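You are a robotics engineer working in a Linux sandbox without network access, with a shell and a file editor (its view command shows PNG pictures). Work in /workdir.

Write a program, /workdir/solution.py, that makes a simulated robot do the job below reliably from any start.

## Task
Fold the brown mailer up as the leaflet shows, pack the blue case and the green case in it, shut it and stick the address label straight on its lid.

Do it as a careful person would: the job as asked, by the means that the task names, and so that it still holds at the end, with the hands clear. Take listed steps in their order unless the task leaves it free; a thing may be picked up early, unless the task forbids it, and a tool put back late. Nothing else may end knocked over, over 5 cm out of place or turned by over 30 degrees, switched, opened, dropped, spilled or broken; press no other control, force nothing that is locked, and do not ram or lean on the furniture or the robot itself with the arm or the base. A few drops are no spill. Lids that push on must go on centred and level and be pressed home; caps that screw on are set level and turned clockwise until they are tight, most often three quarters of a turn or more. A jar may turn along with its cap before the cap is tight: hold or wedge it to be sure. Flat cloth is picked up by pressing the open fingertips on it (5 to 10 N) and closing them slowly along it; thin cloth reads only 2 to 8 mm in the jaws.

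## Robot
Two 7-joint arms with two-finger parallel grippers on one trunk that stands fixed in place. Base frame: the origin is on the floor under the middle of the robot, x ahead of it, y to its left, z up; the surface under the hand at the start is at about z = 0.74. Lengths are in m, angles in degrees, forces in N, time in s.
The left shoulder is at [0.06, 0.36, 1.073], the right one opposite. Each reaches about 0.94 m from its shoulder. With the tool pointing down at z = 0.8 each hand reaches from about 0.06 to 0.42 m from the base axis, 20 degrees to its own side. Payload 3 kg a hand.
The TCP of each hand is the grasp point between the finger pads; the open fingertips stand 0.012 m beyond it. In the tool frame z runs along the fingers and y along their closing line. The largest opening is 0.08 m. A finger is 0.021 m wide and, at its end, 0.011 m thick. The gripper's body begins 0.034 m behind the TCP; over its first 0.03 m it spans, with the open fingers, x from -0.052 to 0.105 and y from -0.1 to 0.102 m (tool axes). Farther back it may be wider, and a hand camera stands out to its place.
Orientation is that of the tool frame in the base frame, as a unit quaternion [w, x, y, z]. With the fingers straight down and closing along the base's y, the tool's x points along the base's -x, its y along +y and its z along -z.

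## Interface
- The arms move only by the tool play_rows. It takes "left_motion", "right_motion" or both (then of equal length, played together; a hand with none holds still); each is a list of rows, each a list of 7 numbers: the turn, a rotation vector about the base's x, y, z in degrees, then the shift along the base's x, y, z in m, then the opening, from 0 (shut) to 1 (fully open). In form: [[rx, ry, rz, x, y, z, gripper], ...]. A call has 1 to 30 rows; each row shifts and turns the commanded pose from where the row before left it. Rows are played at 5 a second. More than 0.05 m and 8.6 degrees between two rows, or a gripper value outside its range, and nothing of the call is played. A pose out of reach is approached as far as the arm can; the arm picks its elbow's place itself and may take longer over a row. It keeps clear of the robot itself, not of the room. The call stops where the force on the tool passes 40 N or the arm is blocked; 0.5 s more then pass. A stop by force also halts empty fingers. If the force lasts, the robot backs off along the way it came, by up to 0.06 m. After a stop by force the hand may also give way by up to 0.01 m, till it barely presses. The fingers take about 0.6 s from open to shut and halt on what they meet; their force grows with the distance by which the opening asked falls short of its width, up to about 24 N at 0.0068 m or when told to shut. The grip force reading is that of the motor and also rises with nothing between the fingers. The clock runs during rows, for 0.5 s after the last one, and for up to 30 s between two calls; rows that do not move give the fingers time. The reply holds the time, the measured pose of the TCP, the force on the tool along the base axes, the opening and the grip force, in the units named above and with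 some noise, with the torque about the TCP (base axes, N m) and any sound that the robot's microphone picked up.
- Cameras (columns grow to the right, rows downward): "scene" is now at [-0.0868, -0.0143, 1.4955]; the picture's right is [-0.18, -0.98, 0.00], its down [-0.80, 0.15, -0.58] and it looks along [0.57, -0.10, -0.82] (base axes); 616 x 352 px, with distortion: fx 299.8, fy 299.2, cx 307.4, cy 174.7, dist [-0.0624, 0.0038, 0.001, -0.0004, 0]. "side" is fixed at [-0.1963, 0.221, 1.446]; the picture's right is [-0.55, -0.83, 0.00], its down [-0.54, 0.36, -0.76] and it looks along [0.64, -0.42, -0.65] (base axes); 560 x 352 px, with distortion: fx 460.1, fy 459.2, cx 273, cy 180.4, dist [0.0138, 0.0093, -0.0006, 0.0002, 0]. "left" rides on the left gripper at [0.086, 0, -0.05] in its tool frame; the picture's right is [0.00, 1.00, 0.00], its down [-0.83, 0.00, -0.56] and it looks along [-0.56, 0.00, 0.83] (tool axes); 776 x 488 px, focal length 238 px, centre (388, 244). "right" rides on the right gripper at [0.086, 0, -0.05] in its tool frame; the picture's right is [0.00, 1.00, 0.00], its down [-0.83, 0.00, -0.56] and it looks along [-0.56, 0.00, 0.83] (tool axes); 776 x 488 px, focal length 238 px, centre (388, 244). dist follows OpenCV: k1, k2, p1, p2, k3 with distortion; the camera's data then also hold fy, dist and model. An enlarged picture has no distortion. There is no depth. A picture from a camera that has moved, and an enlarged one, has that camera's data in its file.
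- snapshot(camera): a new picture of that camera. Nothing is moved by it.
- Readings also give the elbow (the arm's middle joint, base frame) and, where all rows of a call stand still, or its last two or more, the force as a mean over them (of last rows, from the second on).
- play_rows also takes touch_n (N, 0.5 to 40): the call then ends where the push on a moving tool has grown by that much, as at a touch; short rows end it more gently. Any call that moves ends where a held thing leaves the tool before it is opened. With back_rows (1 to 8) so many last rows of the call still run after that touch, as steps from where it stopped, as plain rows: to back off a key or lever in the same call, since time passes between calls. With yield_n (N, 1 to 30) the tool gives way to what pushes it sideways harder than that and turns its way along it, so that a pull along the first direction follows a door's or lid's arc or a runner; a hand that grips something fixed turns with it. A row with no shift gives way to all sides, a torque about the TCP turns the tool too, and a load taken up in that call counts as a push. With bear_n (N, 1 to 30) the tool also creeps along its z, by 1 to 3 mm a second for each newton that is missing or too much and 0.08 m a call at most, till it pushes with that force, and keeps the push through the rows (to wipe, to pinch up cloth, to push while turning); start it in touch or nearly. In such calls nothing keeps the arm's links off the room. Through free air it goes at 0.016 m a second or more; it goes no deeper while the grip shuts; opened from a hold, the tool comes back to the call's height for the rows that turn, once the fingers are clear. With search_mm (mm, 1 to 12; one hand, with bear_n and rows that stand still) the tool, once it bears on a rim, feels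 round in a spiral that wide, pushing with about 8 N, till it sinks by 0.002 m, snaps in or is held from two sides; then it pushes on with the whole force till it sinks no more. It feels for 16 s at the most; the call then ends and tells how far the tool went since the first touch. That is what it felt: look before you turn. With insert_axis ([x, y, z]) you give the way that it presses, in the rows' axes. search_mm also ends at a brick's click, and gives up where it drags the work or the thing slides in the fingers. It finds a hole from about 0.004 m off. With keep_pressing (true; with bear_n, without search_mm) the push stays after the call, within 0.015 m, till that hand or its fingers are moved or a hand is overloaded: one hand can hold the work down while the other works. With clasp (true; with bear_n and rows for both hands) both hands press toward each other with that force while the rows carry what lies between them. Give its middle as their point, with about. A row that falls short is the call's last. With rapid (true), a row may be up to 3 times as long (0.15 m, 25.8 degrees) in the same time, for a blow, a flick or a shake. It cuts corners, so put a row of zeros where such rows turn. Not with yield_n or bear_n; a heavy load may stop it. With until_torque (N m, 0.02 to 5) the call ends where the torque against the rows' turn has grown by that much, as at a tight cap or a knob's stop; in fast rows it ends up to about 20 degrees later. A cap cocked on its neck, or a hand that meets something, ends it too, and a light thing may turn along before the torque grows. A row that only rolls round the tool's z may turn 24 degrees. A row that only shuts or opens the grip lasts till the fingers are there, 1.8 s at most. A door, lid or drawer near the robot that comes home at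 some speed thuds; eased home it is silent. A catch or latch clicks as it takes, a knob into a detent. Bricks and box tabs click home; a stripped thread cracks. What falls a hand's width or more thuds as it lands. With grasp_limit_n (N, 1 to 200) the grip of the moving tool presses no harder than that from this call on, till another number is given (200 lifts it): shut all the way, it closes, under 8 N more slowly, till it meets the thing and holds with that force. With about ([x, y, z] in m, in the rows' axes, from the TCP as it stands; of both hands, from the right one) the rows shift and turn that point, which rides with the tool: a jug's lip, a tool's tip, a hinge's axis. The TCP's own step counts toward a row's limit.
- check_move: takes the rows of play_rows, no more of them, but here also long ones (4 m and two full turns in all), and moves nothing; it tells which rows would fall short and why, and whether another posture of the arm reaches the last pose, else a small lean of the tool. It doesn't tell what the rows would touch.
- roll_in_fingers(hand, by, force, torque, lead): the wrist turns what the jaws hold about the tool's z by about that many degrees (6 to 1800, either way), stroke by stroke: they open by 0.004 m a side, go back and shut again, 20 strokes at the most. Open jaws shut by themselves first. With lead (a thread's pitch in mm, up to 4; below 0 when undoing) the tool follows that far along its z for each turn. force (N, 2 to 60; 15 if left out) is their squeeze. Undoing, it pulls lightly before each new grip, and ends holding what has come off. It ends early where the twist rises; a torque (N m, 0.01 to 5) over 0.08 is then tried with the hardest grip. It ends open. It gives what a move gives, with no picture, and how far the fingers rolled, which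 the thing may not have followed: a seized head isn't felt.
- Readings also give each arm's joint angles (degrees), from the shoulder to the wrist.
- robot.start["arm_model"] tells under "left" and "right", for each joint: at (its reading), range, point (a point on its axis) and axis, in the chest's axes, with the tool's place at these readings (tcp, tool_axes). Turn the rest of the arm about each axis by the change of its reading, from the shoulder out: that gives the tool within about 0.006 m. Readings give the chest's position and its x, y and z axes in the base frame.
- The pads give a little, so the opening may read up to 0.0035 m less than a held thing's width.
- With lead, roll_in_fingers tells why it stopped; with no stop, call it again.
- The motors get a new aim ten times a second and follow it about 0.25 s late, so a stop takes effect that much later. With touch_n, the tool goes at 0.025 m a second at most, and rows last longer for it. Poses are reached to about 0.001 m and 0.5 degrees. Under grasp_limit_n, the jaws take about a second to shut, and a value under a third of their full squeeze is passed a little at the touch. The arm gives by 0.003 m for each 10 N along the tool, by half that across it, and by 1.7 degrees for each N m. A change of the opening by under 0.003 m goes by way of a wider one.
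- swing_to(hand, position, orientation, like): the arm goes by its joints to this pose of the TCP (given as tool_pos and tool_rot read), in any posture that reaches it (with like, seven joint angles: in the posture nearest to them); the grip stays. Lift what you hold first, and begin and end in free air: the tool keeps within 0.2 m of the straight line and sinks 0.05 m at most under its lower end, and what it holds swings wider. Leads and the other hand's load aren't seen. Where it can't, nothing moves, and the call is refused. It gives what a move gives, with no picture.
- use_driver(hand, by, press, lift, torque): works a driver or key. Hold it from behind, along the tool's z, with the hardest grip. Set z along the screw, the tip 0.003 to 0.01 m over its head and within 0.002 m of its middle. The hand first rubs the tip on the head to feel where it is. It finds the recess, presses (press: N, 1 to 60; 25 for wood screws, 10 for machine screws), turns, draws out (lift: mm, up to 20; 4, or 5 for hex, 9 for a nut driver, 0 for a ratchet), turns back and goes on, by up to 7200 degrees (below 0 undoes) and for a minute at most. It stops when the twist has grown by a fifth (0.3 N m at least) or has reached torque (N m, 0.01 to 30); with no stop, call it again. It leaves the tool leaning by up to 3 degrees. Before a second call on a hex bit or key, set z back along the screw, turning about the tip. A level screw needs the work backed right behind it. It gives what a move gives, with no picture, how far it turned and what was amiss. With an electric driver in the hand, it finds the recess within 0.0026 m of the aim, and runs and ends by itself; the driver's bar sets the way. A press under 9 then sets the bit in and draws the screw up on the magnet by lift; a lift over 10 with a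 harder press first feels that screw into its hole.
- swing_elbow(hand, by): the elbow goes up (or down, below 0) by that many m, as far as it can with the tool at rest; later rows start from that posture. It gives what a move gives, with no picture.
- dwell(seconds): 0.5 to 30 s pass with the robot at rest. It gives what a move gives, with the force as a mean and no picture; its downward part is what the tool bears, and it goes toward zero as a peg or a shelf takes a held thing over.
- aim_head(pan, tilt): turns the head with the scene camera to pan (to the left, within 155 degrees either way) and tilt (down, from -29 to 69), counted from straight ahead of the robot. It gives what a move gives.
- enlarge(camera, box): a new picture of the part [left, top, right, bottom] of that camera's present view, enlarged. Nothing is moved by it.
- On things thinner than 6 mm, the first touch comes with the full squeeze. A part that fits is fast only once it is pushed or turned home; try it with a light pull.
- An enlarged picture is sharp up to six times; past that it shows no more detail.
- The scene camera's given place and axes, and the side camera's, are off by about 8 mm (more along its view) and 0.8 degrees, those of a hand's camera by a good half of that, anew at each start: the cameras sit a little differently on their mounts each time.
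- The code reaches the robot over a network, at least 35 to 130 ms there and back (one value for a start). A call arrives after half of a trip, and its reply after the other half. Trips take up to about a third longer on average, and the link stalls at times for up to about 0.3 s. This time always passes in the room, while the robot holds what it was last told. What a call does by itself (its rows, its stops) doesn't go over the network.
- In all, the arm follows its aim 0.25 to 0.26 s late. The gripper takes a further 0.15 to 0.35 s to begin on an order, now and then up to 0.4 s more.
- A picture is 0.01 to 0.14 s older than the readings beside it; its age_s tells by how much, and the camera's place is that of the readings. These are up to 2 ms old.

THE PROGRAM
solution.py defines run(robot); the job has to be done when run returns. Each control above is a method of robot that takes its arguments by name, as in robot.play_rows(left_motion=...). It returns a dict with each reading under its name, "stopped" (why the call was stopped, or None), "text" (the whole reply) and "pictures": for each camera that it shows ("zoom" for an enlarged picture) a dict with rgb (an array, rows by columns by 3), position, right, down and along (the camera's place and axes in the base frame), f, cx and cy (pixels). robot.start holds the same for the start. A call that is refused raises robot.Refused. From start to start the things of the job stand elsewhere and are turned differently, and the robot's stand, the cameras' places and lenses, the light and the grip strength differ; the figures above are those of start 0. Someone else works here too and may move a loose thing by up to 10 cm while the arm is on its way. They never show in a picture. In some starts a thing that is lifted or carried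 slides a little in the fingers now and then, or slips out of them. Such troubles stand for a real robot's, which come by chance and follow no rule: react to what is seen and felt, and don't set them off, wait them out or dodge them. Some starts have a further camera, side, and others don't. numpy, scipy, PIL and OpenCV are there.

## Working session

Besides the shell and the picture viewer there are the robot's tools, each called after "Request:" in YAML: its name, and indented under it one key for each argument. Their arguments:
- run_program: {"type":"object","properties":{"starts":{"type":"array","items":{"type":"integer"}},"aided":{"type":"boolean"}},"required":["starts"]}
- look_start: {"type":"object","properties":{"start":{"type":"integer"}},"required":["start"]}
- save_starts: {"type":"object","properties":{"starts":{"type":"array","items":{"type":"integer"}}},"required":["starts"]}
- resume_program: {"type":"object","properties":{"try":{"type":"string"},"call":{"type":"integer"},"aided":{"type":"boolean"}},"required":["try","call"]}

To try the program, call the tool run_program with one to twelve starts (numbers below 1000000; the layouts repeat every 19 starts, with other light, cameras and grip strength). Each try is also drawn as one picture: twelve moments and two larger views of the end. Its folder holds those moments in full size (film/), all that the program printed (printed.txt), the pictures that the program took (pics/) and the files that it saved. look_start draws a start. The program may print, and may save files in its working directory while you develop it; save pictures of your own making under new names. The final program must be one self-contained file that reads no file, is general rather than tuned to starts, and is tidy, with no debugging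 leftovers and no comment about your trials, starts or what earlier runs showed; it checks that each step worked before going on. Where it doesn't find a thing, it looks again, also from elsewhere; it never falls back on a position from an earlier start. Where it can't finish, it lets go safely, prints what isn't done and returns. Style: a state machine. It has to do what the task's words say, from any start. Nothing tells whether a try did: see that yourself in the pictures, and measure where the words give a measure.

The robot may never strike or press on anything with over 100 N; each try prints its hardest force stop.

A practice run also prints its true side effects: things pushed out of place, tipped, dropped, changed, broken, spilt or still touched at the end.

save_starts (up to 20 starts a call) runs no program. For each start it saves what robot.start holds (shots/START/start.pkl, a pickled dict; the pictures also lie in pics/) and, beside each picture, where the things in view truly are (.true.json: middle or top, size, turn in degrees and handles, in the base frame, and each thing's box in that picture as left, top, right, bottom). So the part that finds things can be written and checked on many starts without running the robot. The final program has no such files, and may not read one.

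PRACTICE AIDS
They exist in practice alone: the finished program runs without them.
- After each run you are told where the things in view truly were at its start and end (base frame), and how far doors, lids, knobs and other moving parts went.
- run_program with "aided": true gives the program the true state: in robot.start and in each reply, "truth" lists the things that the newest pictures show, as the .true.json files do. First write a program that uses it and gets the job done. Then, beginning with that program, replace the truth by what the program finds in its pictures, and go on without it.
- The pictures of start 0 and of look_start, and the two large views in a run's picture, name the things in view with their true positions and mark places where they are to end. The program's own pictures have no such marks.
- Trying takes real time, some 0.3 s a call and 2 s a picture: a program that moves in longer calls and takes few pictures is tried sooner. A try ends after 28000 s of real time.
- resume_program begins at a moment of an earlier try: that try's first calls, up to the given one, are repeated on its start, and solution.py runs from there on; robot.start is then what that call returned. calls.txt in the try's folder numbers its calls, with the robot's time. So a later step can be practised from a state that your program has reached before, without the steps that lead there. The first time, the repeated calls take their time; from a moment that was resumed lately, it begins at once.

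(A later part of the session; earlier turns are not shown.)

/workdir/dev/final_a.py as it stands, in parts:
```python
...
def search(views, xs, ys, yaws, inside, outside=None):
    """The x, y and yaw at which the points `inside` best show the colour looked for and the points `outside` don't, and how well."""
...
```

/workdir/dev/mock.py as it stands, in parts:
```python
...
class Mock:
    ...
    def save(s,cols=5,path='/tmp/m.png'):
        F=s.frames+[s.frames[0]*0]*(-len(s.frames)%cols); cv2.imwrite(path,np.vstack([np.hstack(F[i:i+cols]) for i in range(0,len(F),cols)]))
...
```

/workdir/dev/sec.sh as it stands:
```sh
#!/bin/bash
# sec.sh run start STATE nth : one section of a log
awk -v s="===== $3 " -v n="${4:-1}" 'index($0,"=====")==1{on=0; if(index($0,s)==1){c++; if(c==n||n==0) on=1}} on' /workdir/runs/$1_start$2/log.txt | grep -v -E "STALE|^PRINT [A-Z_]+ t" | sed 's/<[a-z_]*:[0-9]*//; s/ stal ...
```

View /workdir/runs/082_start137/film.png

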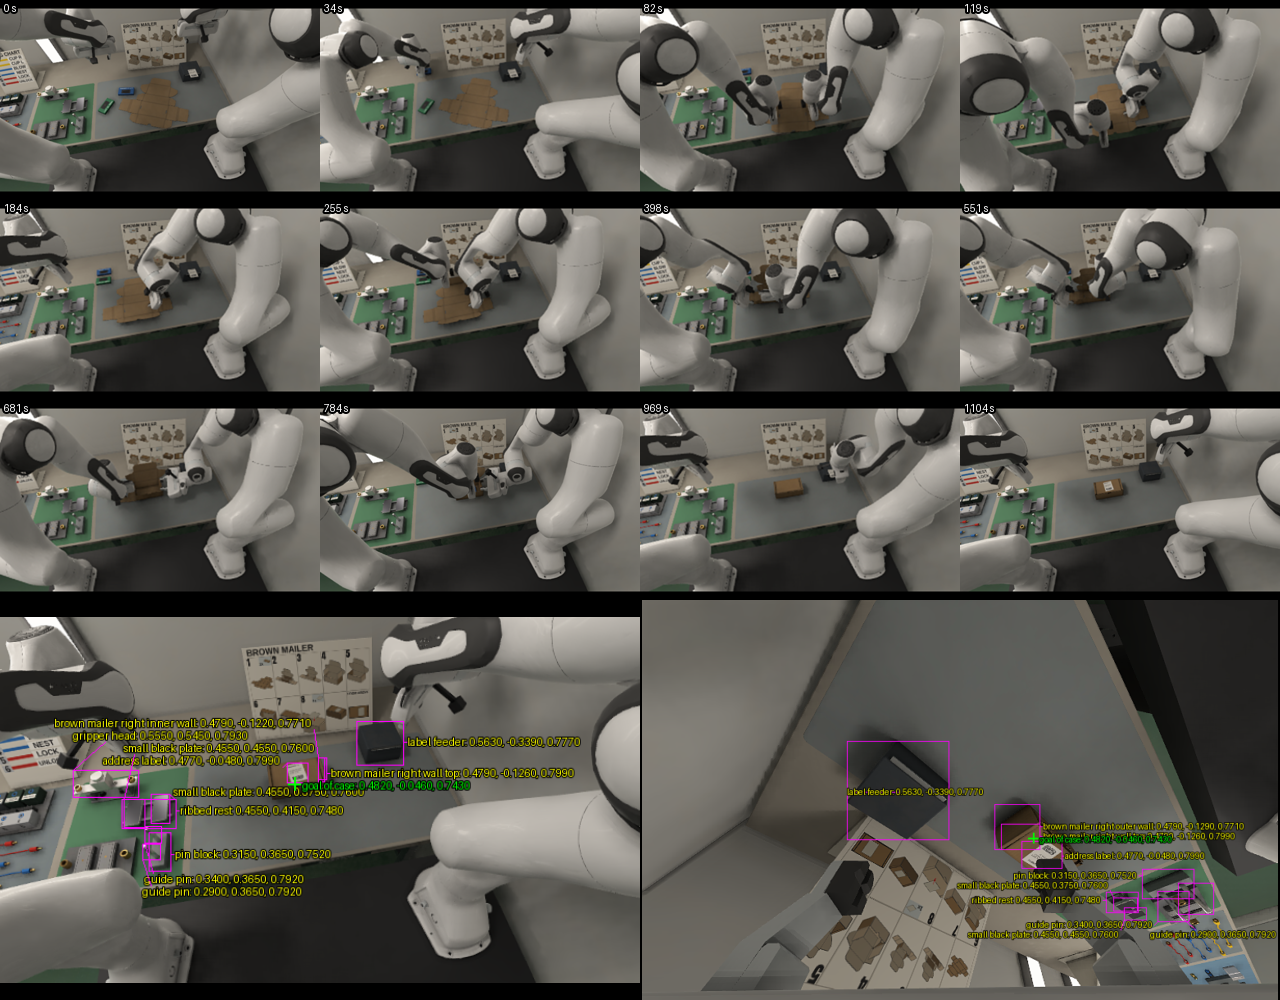

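View /workdir/runs/082_start147/film.png

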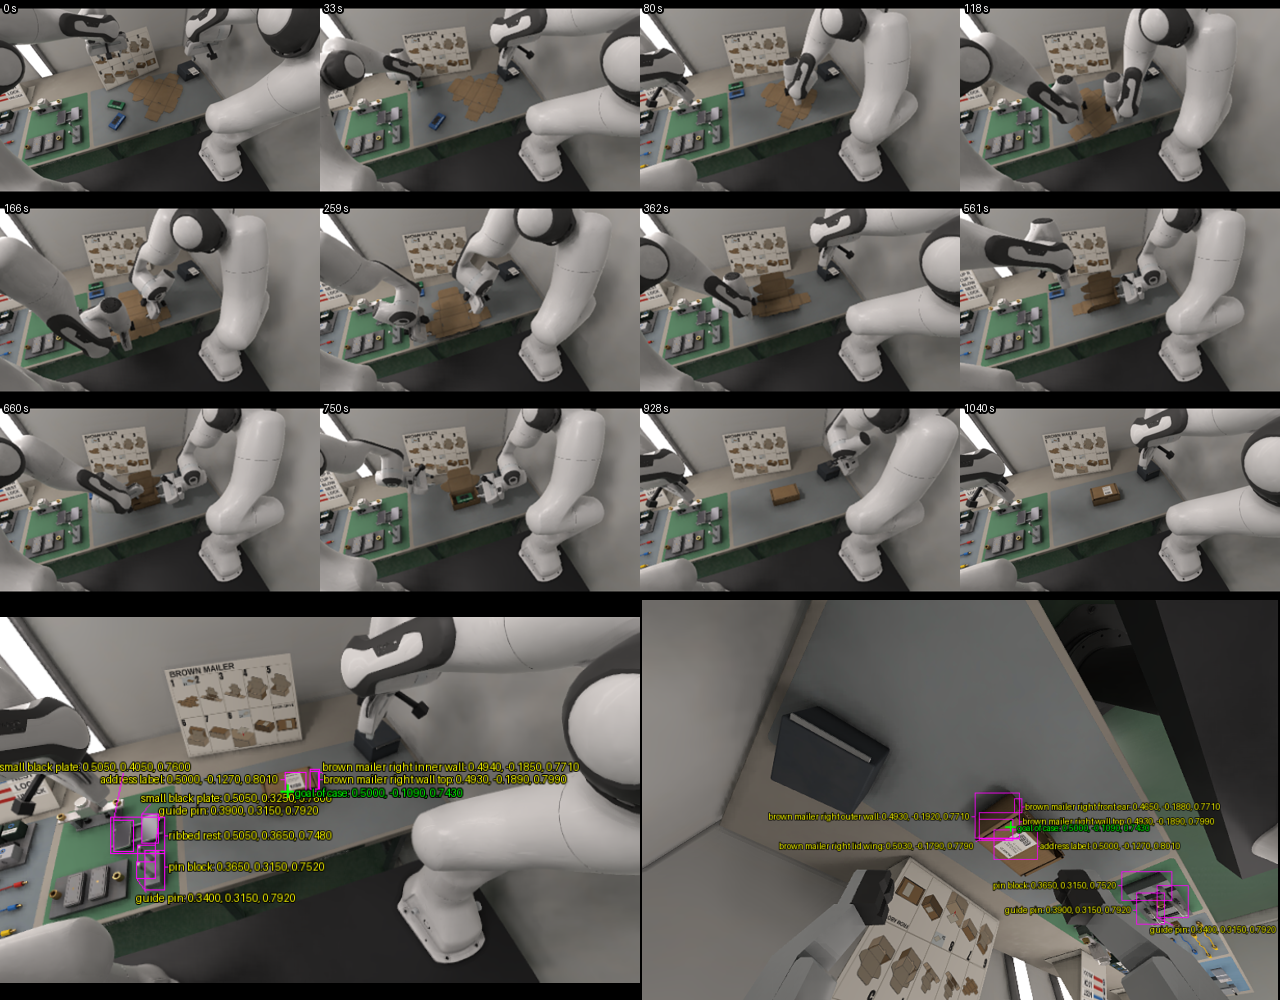

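```bash
cd /workdir/runs; ls 082_start137 082_start137/film; ls 082_start137/pics | tail -40; tail -60 082_start137/calls.txt | cut -c1-200
```

```text
082_start137:
calls.txt
film
film.png
pics
printed.txt
solution.py

082_start137/film:
00_0s.png
01_34s.png
02_82s.png
03_119s.png
04_184s.png
05_255s.png
06_398s.png
07_551s.png
08_681s.png
09_784s.png
10_969s.png
11_1104s.png
829_right.json
829_right.png
830_zoom.json
830_zoom.png
832_left.json
832_left.png
833_right.json
833_right.png
834_zoom.json
834_zoom.png
836_left.json
836_left.png
837_right.json
837_right.png
838_zoom.json
838_zoom.png
854_left.json
854_left.png
855_right.json
855_right.png
856_zoom.json
856_zoom.png
894_left.json
894_left.png
895_right.json
895_right.png
896_zoom.json
896_zoom.png
910_left.json
910_left.png
911_right.json
911_right.png
912_zoom.json
912_zoom.png
913_left.json
913_left.png
914_right.json
914_right.png
915_zoom.json
915_zoom.png
798 1032.2 s snapshot
799 1032.3 s enlarge
800 1034.2 s play_rows
801 1036.2 s swing_to
802 1037.6 s play_rows
803 1039.8 s play_rows
804 1041.5 s play_rows
805 1042.9 s play_rows
806 1043.6 s play_rows
807 1044.4 s play_rows
808 1046.6 s play_rows
809 1048.3 s play_rows
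810 1049.7 s play_rows
811 1050.5 s play_rows
812 1051.2 s play_rows
813 1053.4 s play_rows
814 1055.1 s play_rows
815 1056.5 s play_rows
816 1057.2 s play_rows
817 1058.0 s play_rows
818 1060.2 s play_rows
819 1062.0 s play_rows
820 1063.3 s play_rows
821 1064.1 s play_rows
822 1065.0 s play_rows
823 1067.2 s play_rows
824 1069.0 s play_rows
825 1070.3 s play_rows
826 1071.1 s play_rows
827 1071.9 s play_rows
828 1074.0 s play_rows
829 1075.8 s play_rows
830 1077.2 s play_rows
831 1077.9 s play_rows
832 1078.9 s play_rows
833 1080.3 s play_rows
834 1081.8 s swing_to
835 1083.3 s play_rows
836 1083.3 s snapshot
837 1083.4 s snapshot
838 1083.5 s enlarge
839 1084.3 s play_rows
840 1087.5 s play_rows
841 1090.3 s play_rows
842 1091.4 s play_rows
843 1092.6 s play_rows
844 1093.8 s play_rows
845 1094.9 s play_rows
846 1096.1 s play_rows
847 1097.2 s play_rows
848 1098.6 s play_rows
849 1099.6 s play_rows
850 1101.7 s play_rows
851 1103.5 s swing_to
852 1103.5 s snapshot
853 1103.6 s snapshot
854 1103.7 s enlarge
855 1103.9 s snapshot
856 1104.0 s snapshot
857 1104.1 s enlarge
```

```bash
cd /workdir/runs; python - <<'E'
import glob,re
from PIL import Image,ImageDraw
W=Image.new('RGB',(4*400,3*300))
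for i,s in enumerate(range(136,148)):
    fs=sorted(glob.glob(f'082_start{s}/pics/*_zoom.png'),key=lambda f:int(re.search(r'(\d+)_zoom',f)[1]))
    im=Image.open(fs[-1]).convert('RGB'); w,h=im.size
    c=im.crop((w//2-w//5,h//2-int(w*.12),w//2+w//5,h//2+int(w*.18))).resize((400,300),Image.LANCZOS)
    ImageDraw.Draw(c).text((4,4),str(s),fill=(255,255,0))
    W.paste(c,(i%4*400,i//4*300))
W.save('/tmp/m.png')
E
```

```text
(no output)
```

View /tmp/m.png

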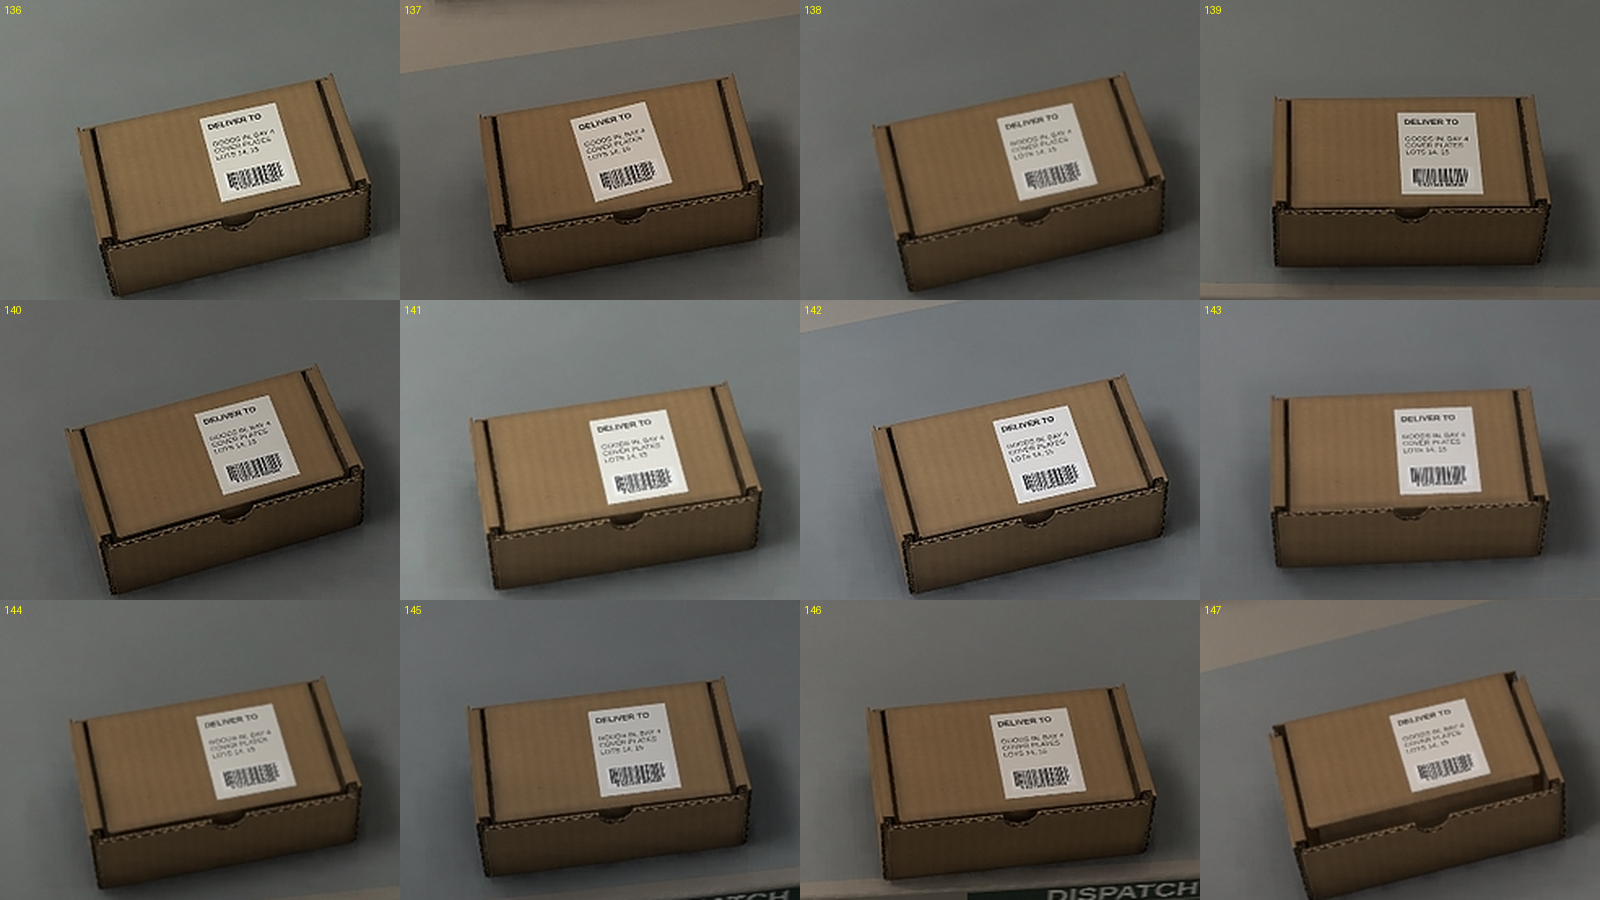

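```bash
cd /workdir/runs; python - <<'E'
import glob,re
from PIL import Image,ImageDraw
s=147
fs=sorted(glob.glob(f'082_start{s}/pics/*_zoom.png'),key=lambda f:int(re.search(r'(\d+)_zoom',f)[1]))[-20:]
W=Image.new('RGB',(5*320,4*240))
for i,f in enumerate(fs):
    im=Image.open(f).convert('RGB'); w,h=im.size
    c=im.crop((w//2-w//5,h//2-int(w*.14),w//2+w//5,h//2+int(w*.16))).resize((320,240),Image.LANCZOS)
    ImageDraw.Draw(c).text((4,4),f.split('/')[-1],fill=(255,255,0))
    W.paste(c,(i%5*320,i//5*240))
W.save('/tmp/m.png')
E
tail -150 082_start147/calls.txt | awk '{printf "%s:%s:%s ", $1,$2,substr($4,1,2)}'
```

```text
644:838.5:pl 645:838.5:sn 646:838.6:sn 647:838.7:en 648:840.0:pl 649:840.8:pl 650:840.8:sn 651:840.9:sn 652:841.0:en 653:842.0:pl 654:843.7:pl 655:845.5:pl 656:846.7:pl 657:848.2:pl 658:849.6:pl 659:852.7:sw 660:853.5:pl 661:853.5:sn 662:853.6:sn 663:853.7:en 664:854.8:pl 665:857.8:pl 666:860.0:pl 667:861.3:pl 668:866.0:pl 669:868.0:pl 670:869.0:pl 671:871.3:pl 672:872.7:pl 673:873.8:pl 674:873.9:sn 675:874.0:sn 676:874.0:en 677:877.0:pl 678:878.9:sw 679:880.3:pl 680:880.3:sn 681:880.4:sn 682:880.5:en 683:881.4:pl 684:884.6:pl 685:887.4:pl 686:888.6:pl 687:889.7:pl 688:890.9:pl 689:892.3:pl 690:893.3:pl 691:893.3:sn 692:893.4:sn 693:893.5:en 694:894.7:pl 695:896.7:pl 696:899.9:sw 697:899.9:sn 698:900.0:en 699:908.2:pl 700:911.2:sw 701:911.3:sn 702:911.4:en 703:913.9:pl 704:913.9:sn 705:914.0:en 706:917.7:pl 707:920.7:pl 708:924.9:pl 709:928.0:pl 710:929.0:pl 711:930.0:pl 712:933.3:sw 713:933.4:sn 714:933.5:en 715:940.9:sw 716:940.9:sn 717:941.0:sn 718:941.1:en 719:942.8:pl 720:942.8:sn 721:942.9:sn 722:943.0:en 723:948.6:pl 724:950.6:pl 725:952.1:pl 726:954.3:pl 727:956.5:pl 728:957.6:pl 729:958.8:pl 730:960.0:pl 731:961.2:pl 732:962.3:pl 733:963.5:pl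 734:965.7:pl 735:967.5:pl 736:971.9:sw 737:971.9:sn 738:972.0:sn 739:972.1:en 740:974.3:pl 741:976.3:sw 742:977.6:pl 743:979.8:pl 744:981.6:pl 745:983.0:pl 746:983.7:pl 747:984.5:pl 748:986.7:pl 749:988.4:pl 750:989.8:pl 751:990.7:pl 752:991.4:pl 753:993.6:pl 754:995.4:pl 755:996.8:pl 756:997.5:pl 757:998.3:pl 758:1000.5:pl 759:1002.2:pl 760:1003.6:pl 761:1004.4:pl 762:1005.4:pl 763:1007.5:pl 764:1009.3:pl 765:1010.7:pl 766:1011.4:pl 767:1012.2:pl 768:1014.4:pl 769:1016.1:pl 770:1017.5:pl 771:1018.4:pl 772:1019.4:pl 773:1020.8:pl 774:1022.5:sw 775:1023.8:pl 776:1023.9:sn 777:1024.0:sn 778:1024.1:en 779:1025.2:pl 780:1028.4:pl 781:1031.1:pl 782:1032.3:pl 783:1033.5:pl 784:1034.8:pl 785:1035.8:pl 786:1037.8:pl 787:1039.6:sw 788:1039.7:sn 789:1039.8:sn 790:1039.8:en 791:1040.1:sn 792:1040.2:sn 793:1040.2:en 
```

View /tmp/m.png

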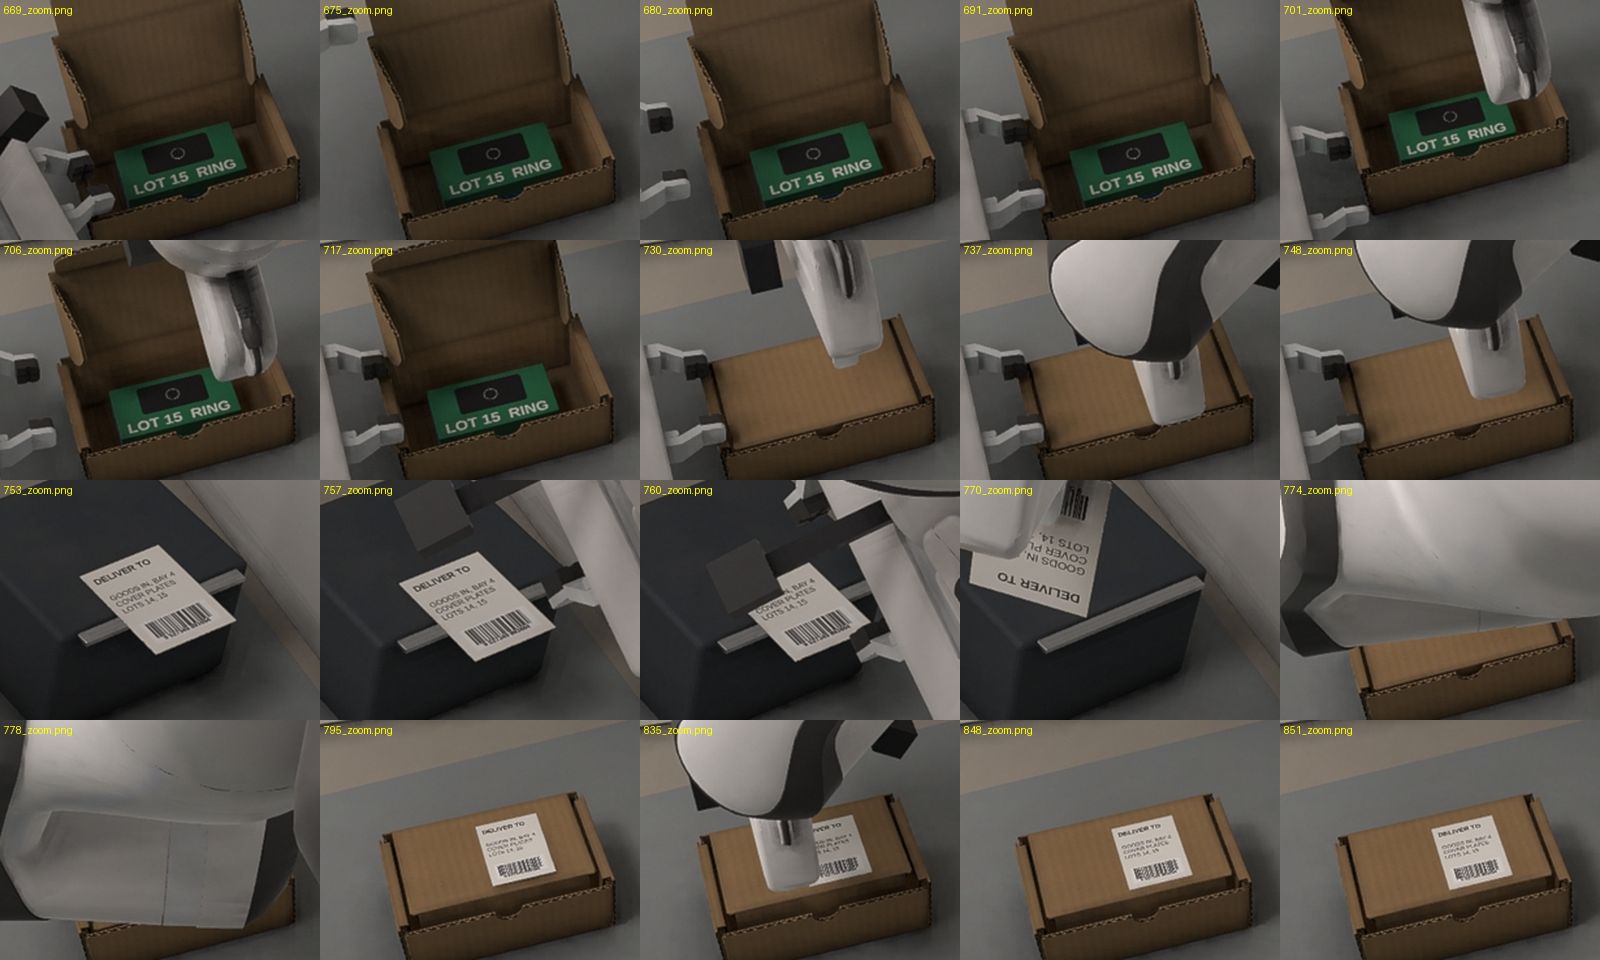

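```bash
cd /workdir/dev; for s in 124 125 126 127; do echo "## $s"; ./sec.sh 079 $s HOME 0 210 | tail -12; ./sec.sh 079 $s SEAT 0 230; done
```

```text
## 124
680 t853 travel:1079 R p[15 -16 106.6] F[ 0 -1  0] w0.0
   look 90 #683 m0.96 cpu0.2 @500 -40 -87.8 fw=86 bw=90 lid=97 tuck=90 lfe=93 lbe=90 low=90 lwt=95 liw=85 llw=101 rfe=91 rbe=91 row=90 rwt=94 riw=85 rlw=95
684 t854 press_lid:1562 R p[15 -15 113.5] F[0 0 0] w0.0
685 t858 press_lid:1563 R p[15 -16 76.1] F[0 0 0] w0.0
686 t860 bear:1039 R p[15 -15 69.6] F[ 3 -2 17] w0.0
687 t862 press_lid:1567 R p[14 -15 70.0] F[ 2  1 15] w0.0
688 t863 press_lid:1567 R p[16 -18 69.0] F[ 2  2 16] w0.0
689 t864 press_lid:1567 R p[16 -18 69.0] F[ 3  4 17] w0.0
690 t865 press_lid:1567 R p[15 -20 69.2] F[ 2  8 16] w0.0
691 t866 press_lid:1570 R p[16 -25 75.0] F[ 0  0 -1] w0.0
692 t868 press_lid:1571 R p[15 -25 135.9] F[-1  0  1] w0.0
   look 91 #695 m0.96 cpu0.2 @500 -40 -87.9 fw=86 bw=91 lid=89 tuck=88 lfe=93 lbe=90 low=90 lwt=95 liw=85 llw=101 rfe=91 rbe=91 row=90 rwt=94 riw=85 rlw=95
===== SEAT call 776
777 t994 go_up:1061 R p[31 27 250.1] F[1 0 0] w0.1
778 t996 swing_in_parts:248 R p[-22 -10 251.6] F[0 0 0] w0.1 q[ 19   7  20 123  -3  51 -52]
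779 t997 travel:1079 R p[-21 -10 120.3] F[1 0 0] w0.1
   look 99 #782 m0.96 cpu0.2 @505 -39 -88.3 fw=86 bw=83 lid=89 tuck=87 lfe=93 lbe=90 low=89 lwt=95 liw=85 llw=101 rfe=91 rbe=91 row=90 rwt=94 riw=85 rlw=95
783 t998 press_lid:1562 R p[-22 -15 113.2] F[0 0 0] w0.1
784 t1001 press_lid:1563 R p[-21 -16 76.5] F[1 0 0] w0.1
785 t1004 bear:1039 R p[-22 -16 69.5] F[ 5 -2 16] w0.1
786 t1005 press_lid:1567 R p[-22 -16 69.6] F[ 4  2 16] w0.1
787 t1006 press_lid:1567 R p[-23 -16 69.6] F[ 4  5 16] w0.1
788 t1008 press_lid:1567 R p[-22 -18 69.0] F[ 5  3 17] w0.1
789 t1009 press_lid:1567 R p[-23 -20 68.7] F[ 4  3 17] w0.1
790 t1010 press_lid:1567 R p[-22 -22 69.7] F[ 4  2 16] w0.1
791 t1011 press_lid:1567 R p[-22 -26 68.5] F[ 3  2 14] w0.1
792 t1012 press_lid:1570 R p[-20 -27 77.3] F[1 0 0] w0.1
793 t1013 press_lid:1571 R p[-21 -26 136.6] F[-1  0  0] w0.1
794 t1016 go_up:1061 R p[-21 -29 247.6] F[ 1 -1  0] w79.2
795 t1017 swing_in_parts:248 R p[299 -85 281.9] F[ 0 -1  0] w79.2 q[ -7 -29  10 155   6  53 -47]
   look 100 #798 m0.98 cpu0.2 @504 -39 -87.9 fw=86 bw=92 lid=90 tuck=88 lfe=93 lbe=90 low=89 lwt=95 liw=85 llw=101 rfe=91 rbe=91 row=90 rwt=94 riw=85 rlw=95
PRINT label [19.5 -3.3] -0.5 rise -1.9
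   find_stuck_label 101 #801 m0.98/0.93 cpu0.3 @504 -38 -87.9 fw=86 bw=92 lid=90 tuck=88 lfe=93 lbe=90 low=89 lwt=95 liw=85 llw=101 rfe=91 rbe=91 row=90 rwt=94 riw=85 rlw=95 rise -1.9 () [501.6 -58.1] -88.3
PRINT The mailer is folded, packed, shut and labelled.
## 125
729 t935 swing_in_parts:248 R p[15 -17 251.2] F[0 0 0] w0.0 q[ 10   2  24 128  -1  50 -62]
730 t936 travel:1079 R p[15 -18 107.0] F[0 1 0] w0.0
   look 95 #733 m0.95 cpu0.2 @509 -44 -82.1 fw=85 bw=92 lid=96 tuck=90 lfe=93 lbe=93 low=92 lwt=95 liw=85 llw=102 rfe=92 rbe=93 row=90 rwt=93 riw=85 rlw=95
734 t937 press_lid:1562 R p[16 -15 114.3] F[ 0 -1 -1] w0.0
735 t941 press_lid:1563 R p[14 -15 75.4] F[ 0 -1  0] w0.0
736 t943 bear:1039 R p[15 -15 70.2] F[ 1 -3 18] w0.0
737 t945 press_lid:1567 R p[15 -15 70.2] F[ 1  2 16] w0.0
738 t946 press_lid:1567 R p[15 -16 69.8] F[ 0  3 16] w0.0
739 t947 press_lid:1567 R p[15 -16 69.8] F[ 0  7 16] w0.0
740 t948 press_lid:1570 R p[17 -22 75.1] F[ 1  0 -1] w0.0
741 t949 press_lid:1571 R p[16 -22 135.3] F[0 0 0] w0.0
   look 96 #744 m0.95 cpu0.2 @510 -45 -82.1 fw=85 bw=91 lid=90 tuck=88 lfe=93 lbe=93 low=92 lwt=95 liw=85 llw=102 rfe=92 rbe=93 row=90 rwt=93 riw=85 rlw=95
===== SEAT call 829
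830 t1081 go_up:1061 R p[32 30 251.0] F[ 0 -1 -1] w0.0
831 t1082 swing_in_parts:248 R p[-23 -10 251.4] F[ 0  0 -1] w0.0 q[ 19   7  19 123  -3  51 -58]
832 t1084 travel:1079 R p[-23 -8 117.4] F[0 0 0] w0.0
   look 104 #835 m0.96 cpu0.4 @512 -43 -82.1 fw=84 bw=83 lid=90 tuck=88 lfe=93 lbe=93 low=89 lwt=95 liw=85 llw=102 rfe=92 rbe=93 row=90 rwt=93 riw=85 rlw=95
836 t1085 press_lid:1562 R p[-24 -17 110.0] F[-1  0  0] w0.0
837 t1088 press_lid:1563 R p[-22 -17 77.9] F[0 0 0] w0.0
838 t1091 bear:1039 R p[-22 -15 68.7] F[ 5 -3 16] w0.0
839 t1092 press_lid:1567 R p[-22 -15 68.7] F[ 2 -1 15] w0.0
840 t1094 press_lid:1567 R p[-22 -16 68.7] F[ 3  3 16] w0.0
841 t1095 press_lid:1567 R p[-22 -18 69.0] F[ 2  5 16] w0.0
842 t1096 press_lid:1567 R p[-22 -21 69.0] F[ 3  0 18] w0.0
843 t1097 press_lid:1567 R p[-21 -23 68.7] F[ 1  3 16] w0.0
844 t1098 press_lid:1567 R p[-21 -25 68.6] F[ 1  2 16] w0.0
845 t1100 press_lid:1570 R p[-21 -28 75.1] F[ 0 -1  0] w0.0
846 t1101 press_lid:1571 R p[-22 -28 135.9] F[0 0 0] w0.0
847 t1103 go_up:1061 R p[-20 -27 249.9] F[1 0 0] w79.9
848 t1106 swing_in_parts:248 R p[283 -123 282.1] F[-1  0  0] w79.9 q[ -7 -29  10 154   6  54 -47]
   look 105 #851 m0.98/0.98 cpu0.3 @510 -43 -82.0 fw=84 bw=92 lid=90 tuck=88 lfe=93 lbe=93 low=89 lwt=95 liw=85 llw=102 rfe=92 rbe=93 row=90 rwt=93 riw=85 rlw=95
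PRINT label [19.2 -3. ] -0.1 rise -1.9
   find_stuck_label 106 #854 m0.97/0.92 cpu0.3 @510 -43 -82.0 fw=83 bw=92 lid=90 tuck=88 lfe=93 lbe=93 low=89 lwt=95 liw=85 llw=102 rfe=92 rbe=93 row=90 rwt=93 riw=85 rlw=95 rise -1.9 () [509.8 -62.3] -82.1
PRINT The mailer is folded, packed, shut and labelled.
## 126
715 t923 swing_in_parts:248 R p[15 -18 252.0] F[-1 -1  0] w0.0 q[  4   0  33 131   0  49 -54] stops so far: 1, the hardest at 40 N
716 t924 travel:1079 R p[16 -19 103.9] F[ 0  0 -1] w0.0 stops so far: 1, the hardest at 40 N
   look 89 #719 m0.95 cpu0.2 @488 -34 -89.2 fw=85 bw=92 lid=96 tuck=90 lfe=93 lbe=92 low=91 lwt=95 liw=85 llw=93 rfe=92 rbe=93 row=89 rwt=94 riw=85 rlw=96
720 t926 press_lid:1562 R p[15 -17 112.9] F[ 0  1 -1] w0.0 stops so far: 1, the hardest at 40 N
721 t929 press_lid:1563 R p[17 -17 76.0] F[0 0 1] w0.0 stops so far: 1, the hardest at 40 N
722 t932 bear:1039 R p[15 -15 68.1] F[ 3 -2 17] w0.0 stops so far: 1, the hardest at 40 N
723 t933 press_lid:1567 R p[15 -16 68.1] F[ 4  1 16] w0.0 stops so far: 1, the hardest at 40 N
724 t934 press_lid:1567 R p[15 -17 70.1] F[ 6  1 18] w0.0 stops so far: 1, the hardest at 40 N
725 t935 press_lid:1567 R p[15 -17 70.1] F[ 1  7 15] w0.0 stops so far: 1, the hardest at 40 N
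726 t936 press_lid:1570 R p[15 -22 76.5] F[-1  1  1] w0.0 stops so far: 1, the hardest at 40 N
727 t938 press_lid:1571 R p[16 -21 136.5] F[0 0 0] w0.0 stops so far: 1, the hardest at 40 N
   look 90 #730 m0.96 cpu0.2 @487 -34 -89.2 fw=85 bw=92 lid=90 tuck=88 lfe=93 lbe=92 low=90 lwt=95 liw=85 llw=93 rfe=92 rbe=93 row=90 rwt=95 riw=85 rlw=96
===== SEAT call 813
814 t1066 go_up:1061 R p[35 31 250.3] F[0 0 0] w0.1 stops so far: 1, the hardest at 40 N
815 t1067 swing_in_parts:248 R p[-22 -10 252.8] F[1 0 0] w0.1 q[ 21   5  19 125  -2  50 -49] stops so far: 1, the hardest at 40 N
816 t1068 travel:1079 R p[-23 -9 121.2] F[0 0 0] w0.1 stops so far: 1, the hardest at 40 N
   look 98 #819 m0.96 cpu0.2 @490 -34 -89.6 fw=85 bw=83 lid=89 tuck=87 lfe=93 lbe=92 low=89 lwt=95 liw=85 llw=93 rfe=92 rbe=93 row=91 rwt=95 riw=85 rlw=96
820 t1070 press_lid:1562 R p[-21 -17 113.4] F[ 1 -1  0] w0.1 stops so far: 1, the hardest at 40 N
821 t1073 press_lid:1563 R p[-22 -16 77.3] F[-1  0  0] w0.1 stops so far: 1, the hardest at 40 N
822 t1076 bear:1039 R p[-22 -16 68.4] F[ 4 -3 15] w0.1 stops so far: 1, the hardest at 40 N
823 t1077 press_lid:1567 R p[-22 -16 68.4] F[ 3  1 17] w0.1 stops so far: 1, the hardest at 40 N
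824 t1078 press_lid:1567 R p[-23 -18 69.4] F[ 1  3 15] w0.1 stops so far: 1, the hardest at 40 N
825 t1079 press_lid:1567 R p[-22 -18 69.3] F[ 1  2 15] w0.1 stops so far: 1, the hardest at 40 N
826 t1080 press_lid:1567 R p[-22 -21 70.0] F[ 2  3 14] w0.1 stops so far: 1, the hardest at 40 N
827 t1082 press_lid:1567 R p[-21 -23 69.7] F[ 3  0 16] w0.1 stops so far: 1, the hardest at 40 N
828 t1083 press_lid:1567 R p[-21 -23 69.7] F[ 2  4 15] w0.1 stops so far: 1, the hardest at 40 N
829 t1084 press_lid:1570 R p[-22 -29 75.8] F[1 0 0] w0.1 stops so far: 1, the hardest at 40 N
830 t1085 press_lid:1571 R p[-23 -28 135.0] F[ 0  1 -1] w0.1 stops so far: 1, the hardest at 40 N
831 t1087 go_up:1061 R p[-23 -31 248.7] F[1 0 0] w80.2 stops so far: 1, the hardest at 40 N
832 t1089 swing_in_parts:248 R p[306 -61 282.2] F[0 1 0] w80.2 q[ -7 -29  10 155   6  54 -47] stops so far: 1, the hardest at 40 N
   look 99 #835 m0.98/0.98 cpu0.3 @488 -33 -89.4 fw=85 bw=92 lid=89 tuck=86 lfe=93 lbe=92 low=90 lwt=95 liw=85 llw=93 rfe=92 rbe=93 row=90 rwt=95 riw=85 rlw=96
PRINT label [22.9 -1.1] 0.7 rise -1.2
   find_stuck_label 100 #838 m0.98/0.93 cpu0.2 @488 -33 -89.5 fw=85 bw=92 lid=89 tuck=86 lfe=93 lbe=92 low=90 lwt=95 liw=85 llw=93 rfe=92 rbe=93 row=90 rwt=95 riw=85 rlw=96 rise -1.2 () [486.7 -55.8] -88.7
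PRINT The mailer is folded, packed, shut and labelled.
## 127
725 t935 swing_in_parts:248 R p[15 -15 252.5] F[0 0 0] w0.0 q[ -4   1  32 130  -1  49 -68]
726 t937 travel:1079 R p[15 -17 102.3] F[0 0 0] w0.0
   look 91 #729 m0.94 cpu0.2 @535 -101 -84.2 fw=85 bw=92 lid=97 tuck=90 lfe=93 lbe=94 low=92 lwt=96 liw=85 llw=95 rfe=90 rbe=95 row=90 rwt=93 riw=85 rlw=95
730 t938 press_lid:1562 R p[15 -15 111.9] F[ 0  0 -1] w0.0
731 t941 press_lid:1563 R p[14 -16 77.1] F[0 0 0] w0.0
732 t944 bear:1039 R p[15 -15 69.3] F[ 2 -4 16] w0.0
733 t945 press_lid:1567 R p[15 -15 69.3] F[ 2  0 15] w0.0
734 t946 press_lid:1567 R p[16 -15 69.9] F[ 1  2 17] w0.0
735 t947 press_lid:1567 R p[16 -16 70.0] F[ 3  8 15] w0.0
736 t948 press_lid:1570 R p[15 -23 76.2] F[0 0 0] w0.0
737 t950 press_lid:1571 R p[14 -22 136.1] F[ 0 -1  0] w0.0
   look 92 #740 m0.95 cpu0.3 @535 -100 -84.2 fw=85 bw=91 lid=90 tuck=88 lfe=93 lbe=94 low=90 lwt=96 liw=85 llw=95 rfe=90 rbe=95 row=90 rwt=93 riw=85 rlw=95
===== SEAT call 821
822 t1076 go_up:1061 R p[29 32 251.0] F[ 0 -1 -1] w0.0
823 t1078 swing_in_parts:248 R p[-22 -11 252.6] F[ 0 -1 -1] w0.0 q[ 12   5  20 125  -3  51 -62]
824 t1079 travel:1079 R p[-22 -8 120.0] F[-2  0  1] w0.0
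   look 100 #827 m0.96 cpu0.2 @543 -102 -84.5 fw=86 bw=83 lid=89 tuck=88 lfe=93 lbe=94 low=90 lwt=96 liw=85 llw=95 rfe=90 rbe=95 row=90 rwt=93 riw=85 rlw=95
828 t1080 press_lid:1562 R p[-22 -15 113.4] F[0 0 1] w0.0
829 t1083 press_lid:1563 R p[-22 -14 76.3] F[1 0 0] w0.0
830 t1086 bear:1039 R p[-22 -14 68.6] F[ 1 -3 16] w0.0
831 t1087 press_lid:1567 R p[-22 -14 68.6] F[ 2  1 17] w0.0
832 t1088 press_lid:1567 R p[-22 -17 69.6] F[ 1  3 15] w0.0
833 t1089 press_lid:1567 R p[-23 -20 68.5] F[ 1  3 17] w0.0
834 t1090 press_lid:1567 R p[-23 -21 69.0] F[ 1  3 16] w0.0
835 t1092 press_lid:1567 R p[-23 -23 67.7] F[ 1  2 16] w0.0
836 t1093 press_lid:1567 R p[-23 -24 68.7] F[ 1  4 16] w0.0
837 t1094 press_lid:1570 R p[-22 -27 77.1] F[0 0 0] w0.0
838 t1095 press_lid:1571 R p[-22 -29 135.3] F[ 0  0 -1] w0.0
839 t1097 go_up:1061 R p[-23 -29 249.7] F[0 0 0] w79.6
840 t1099 swing_in_parts:248 R p[227 -135 281.1] F[0 0 0] w79.6 q[ -8 -28  11 154   7  54 -47]
   look 101 #843 m0.98/0.98 cpu0.2 @540 -103 -84.3 fw=86 bw=92 lid=90 tuck=88 lfe=93 lbe=94 low=90 lwt=96 liw=85 llw=95 rfe=90 rbe=95 row=90 rwt=93 riw=85 rlw=95
PRINT label [18.9 -1.4] 0.4 rise -2.2
   find_stuck_label 102 #846 m0.98/0.93 cpu0.2 @540 -103 -84.3 fw=86 bw=92 lid=90 tuck=88 lfe=93 lbe=94 low=90 lwt=96 liw=85 llw=95 rfe=90 rbe=95 row=90 rwt=93 riw=85 rlw=95 rise -2.2 () [ 540.4 -121.5] -83.9
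PRINT The mailer is folded, packed, shut and labelled.
```

```bash
cd /workdir/dev; for r in 070 077 079; do for d in /workdir/runs/${r}_start*; do s=${d##*start}; echo -n "$r $s: "; ./sec.sh $r $s SEAT 0 400 | grep "look\|stuck" | sed -E 's/.*@[^ ]* [^ ]* [^ ]* //; s/ (l|r)[a-z]+=[-0-9]+//g' | cut -c1-80 | tr '\n' '|'; ./sec.sh $r $s SEAT 0 400 | grep -o " lid=[0-9]*" | tr '\n' ' '; echo; done; done
```

```text
070 100: fw=86 bw=85 tuck=88|fw=85 bw=92 tuck=88|fw=85 bw=92 tuck=86 rise -2.3 () [ 482.2 -125.6] -91.2| lid=89  lid=90  lid=89 
070 101: fw=84 bw=84 tuck=84|fw=84 bw=92 tuck=88|fw=84 bw=92 tuck=88 rise -1.9 () [565.4 -75.3] -90.2| lid=88  lid=90  lid=90 
070 102: fw=86 bw=83 tuck=87|fw=85 bw=92 tuck=88|fw=85 bw=92 tuck=87 rise -1.1 () [ 480.2 -118.6] -88.8| lid=88  lid=90  lid=88 
070 103: fw=85 bw=83 tuck=87|fw=85 bw=92 tuck=87|fw=85 bw=92 tuck=86 rise -2.2 () [ 489.2 -105.8] -90.1| lid=89  lid=89  lid=89 
070 104: 
070 105: fw=84 bw=83 tuck=88|fw=84 bw=92 tuck=88|fw=84 bw=92 tuck=88 rise -2.4 () [513.6 -59.2] -91.1| lid=90  lid=90  lid=89 
070 106: fw=85 bw=85 tuck=87|fw=85 bw=92 tuck=85|fw=85 bw=92 tuck=85 rise -2.0 () [489.7 -72.6] -87.9| lid=89  lid=90  lid=90 
070 107: fw=86 bw=83 tuck=88|fw=86 bw=92 tuck=87|fw=86 bw=92 tuck=86 rise -3.3 () [502.  -75.3] -84.8| lid=90  lid=89  lid=90 
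070 108: fw=85 bw=85 tuck=88|fw=85 bw=92 tuck=88|fw=85 bw=92 tuck=88 rise -2.3 () [ 518.4 -120.4] -88.8| lid=89  lid=90  lid=90 
070 109: fw=86 bw=84 tuck=88|fw=85 bw=92 tuck=86|fw=85 bw=92 tuck=86 rise -1.8 () [ 499.8 -126.8] -91.7| lid=89  lid=88  lid=88 
070 110: fw=87 bw=82 tuck=88|fw=85 bw=91 tuck=87|fw=85 bw=91 tuck=88 rise -1.5 () [ 490.6 -174. ] -87.6| lid=89  lid=87  lid=85 
070 111: fw=86 bw=82 tuck=87|fw=86 bw=92 tuck=86|fw=86 bw=92 tuck=86 rise -3.8 () [499.5 -57.7] -86.7| lid=89  lid=89  lid=89 
077 112: 
077 113: fw=85 bw=83 tuck=87|fw=84 bw=92 tuck=88|fw=84 bw=92 tuck=88 rise -2.1 () [502.7 -81.7] -85.4| lid=88  lid=90  lid=90 
077 114: fw=88 bw=83 tuck=87|fw=87 bw=92 tuck=87|fw=86 bw=92 tuck=87 rise -2.2 () [ 478.3 -120.3] -86.5| lid=89  lid=89  lid=89 
077 115: fw=86 bw=84 tuck=87|fw=85 bw=92 tuck=88|fw=85 bw=92 tuck=86 rise -1.5 () [478.1 -69. ] -86.8| lid=88  lid=90  lid=90 
077 116: fw=86 bw=86 tuck=84|fw=86 bw=91 tuck=85|fw=86 bw=91 tuck=85 rise -2.2 () [488.3 -60.3] -89.5| lid=87  lid=90  lid=91 
077 117: fw=83 bw=85 tuck=88|fw=83 bw=92 tuck=87|fw=83 bw=92 tuck=86 rise -1.8 () [473.1 -76.3] -88.8| lid=89  lid=89  lid=89 
077 118: fw=85 bw=85 tuck=88|fw=85 bw=92 tuck=88|fw=85 bw=92 tuck=88 rise -2.4 () [475.4 -64.3] -89.6| lid=89  lid=90  lid=90 
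077 119: 
077 120: fw=87 bw=87 tuck=88|fw=87 bw=92 tuck=88|fw=87 bw=92 tuck=85 rise -3.0 () [569.1 -70.1] -84.1| lid=90  lid=90  lid=90 
077 121: 
077 122: fw=84 bw=84 tuck=88|fw=84 bw=92 tuck=88|fw=85 bw=92 tuck=88 rise -2.5 () [ 489.2 -119.8] -90.8| lid=89  lid=90  lid=89 
077 123: fw=84 bw=84 tuck=88|fw=85 bw=92 tuck=87|fw=86 bw=92 tuck=88 rise -3.2 () [ 468.6 -158.6] -88.4| lid=91  lid=89  lid=88 
079 124: fw=86 bw=83 tuck=87|fw=86 bw=92 tuck=88|fw=86 bw=92 tuck=88 rise -1.9 () [501.6 -58.1] -88.3| lid=89  lid=90  lid=90 
079 125: fw=84 bw=83 tuck=88|fw=84 bw=92 tuck=88|fw=83 bw=92 tuck=88 rise -1.9 () [509.8 -62.3] -82.1| lid=90  lid=90  lid=90 
079 126: fw=85 bw=83 tuck=87|fw=85 bw=92 tuck=86|fw=85 bw=92 tuck=86 rise -1.2 () [486.7 -55.8] -88.7| lid=89  lid=89  lid=89 
079 127: fw=86 bw=83 tuck=88|fw=86 bw=92 tuck=88|fw=86 bw=92 tuck=88 rise -2.2 () [ 540.4 -121.5] -83.9| lid=89  lid=90  lid=90 
079 128: fw=83 bw=85 tuck=87|fw=84 bw=91 tuck=86|fw=85 bw=91 tuck=86 rise -2.1 () [ 483.  -121.9] -89.6| lid=88  lid=89  lid=89 
079 129: fw=85 bw=85 tuck=88|fw=86 bw=92 tuck=87|fw=87 bw=92 tuck=87 rise -2.9 () [ 466.1 -166.7] -88.0| lid=89  lid=89  lid=88 
079 130: fw=85 bw=85 tuck=88|fw=85 bw=92 tuck=86|fw=85 bw=92 tuck=86 rise -3.0 () [490.  -64.5] -89.6| lid=89  lid=89  lid=89 
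079 131: fw=83 bw=84 tuck=88|fw=83 bw=92 tuck=85|fw=82 bw=92 tuck=86 rise -2.5 () [498.7 -73.3] -87.5| lid=89  lid=88  lid=87 
079 132: fw=86 bw=84 tuck=88|fw=86 bw=92 tuck=88|fw=86 bw=92 tuck=86 rise -1.6 () [492.8 -77.5] -88.0| lid=89  lid=90  lid=88 
079 133: fw=85 bw=84 tuck=88|fw=86 bw=92 tuck=87|fw=84 bw=92 tuck=85 rise -3.1 () [ 483.2 -121.3] -91.4| lid=89  lid=89  lid=89 
079 134: 
079 135: fw=87 bw=83 tuck=87|fw=87 bw=92 tuck=88|fw=87 bw=92 tuck=86 rise -1.9 () [489.6 -63.7] -88.9| lid=89  lid=90  lid=89 
```

```bash
cd /workdir/runs; ls 082_start137/pics/*.png | sed 's/.*\///' | sort -n | tail -36 | tr '\n' ' '; python - <<'E'
import glob,re
from PIL import Image,ImageDraw
s=137
fs=sorted(glob.glob(f'082_start{s}/pics/*.png'),key=lambda f:int(re.search(r'pics/(\d+)_',f)[1]))
fs=fs[-29:-9]
W=Image.new('RGB',(4*480,5*290))
for i,f in enumerate(fs):
    im=Image.open(f).convert('RGB'); c=im.resize((480,290),Image.LANCZOS)
    ImageDraw.Draw(c).text((4,4),f.split('/')[-1],fill=(255,255,0))
    W.paste(c,(i%4*480,i//4*290))
W.save('/tmp/m.png')
E
```

```text
776_zoom.png 788_left.png 789_right.png 790_zoom.png 794_left.png 795_right.png 796_zoom.png 805_left.png 806_right.png 807_zoom.png 811_right.png 812_zoom.png 816_right.png 817_zoom.png 819_right.png 820_zoom.png 829_right.png 830_zoom.png 832_left.png 833_right.png 834_zoom.png 836_left.png 837_right.png 838_zoom.png 854_left.png 855_right.png 856_zoom.png 894_left.png 895_right.png 896_zoom.png 910_left.png 911_right.png 912_zoom.png 913_left.png 914_right.png 915_zoom.png 
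```

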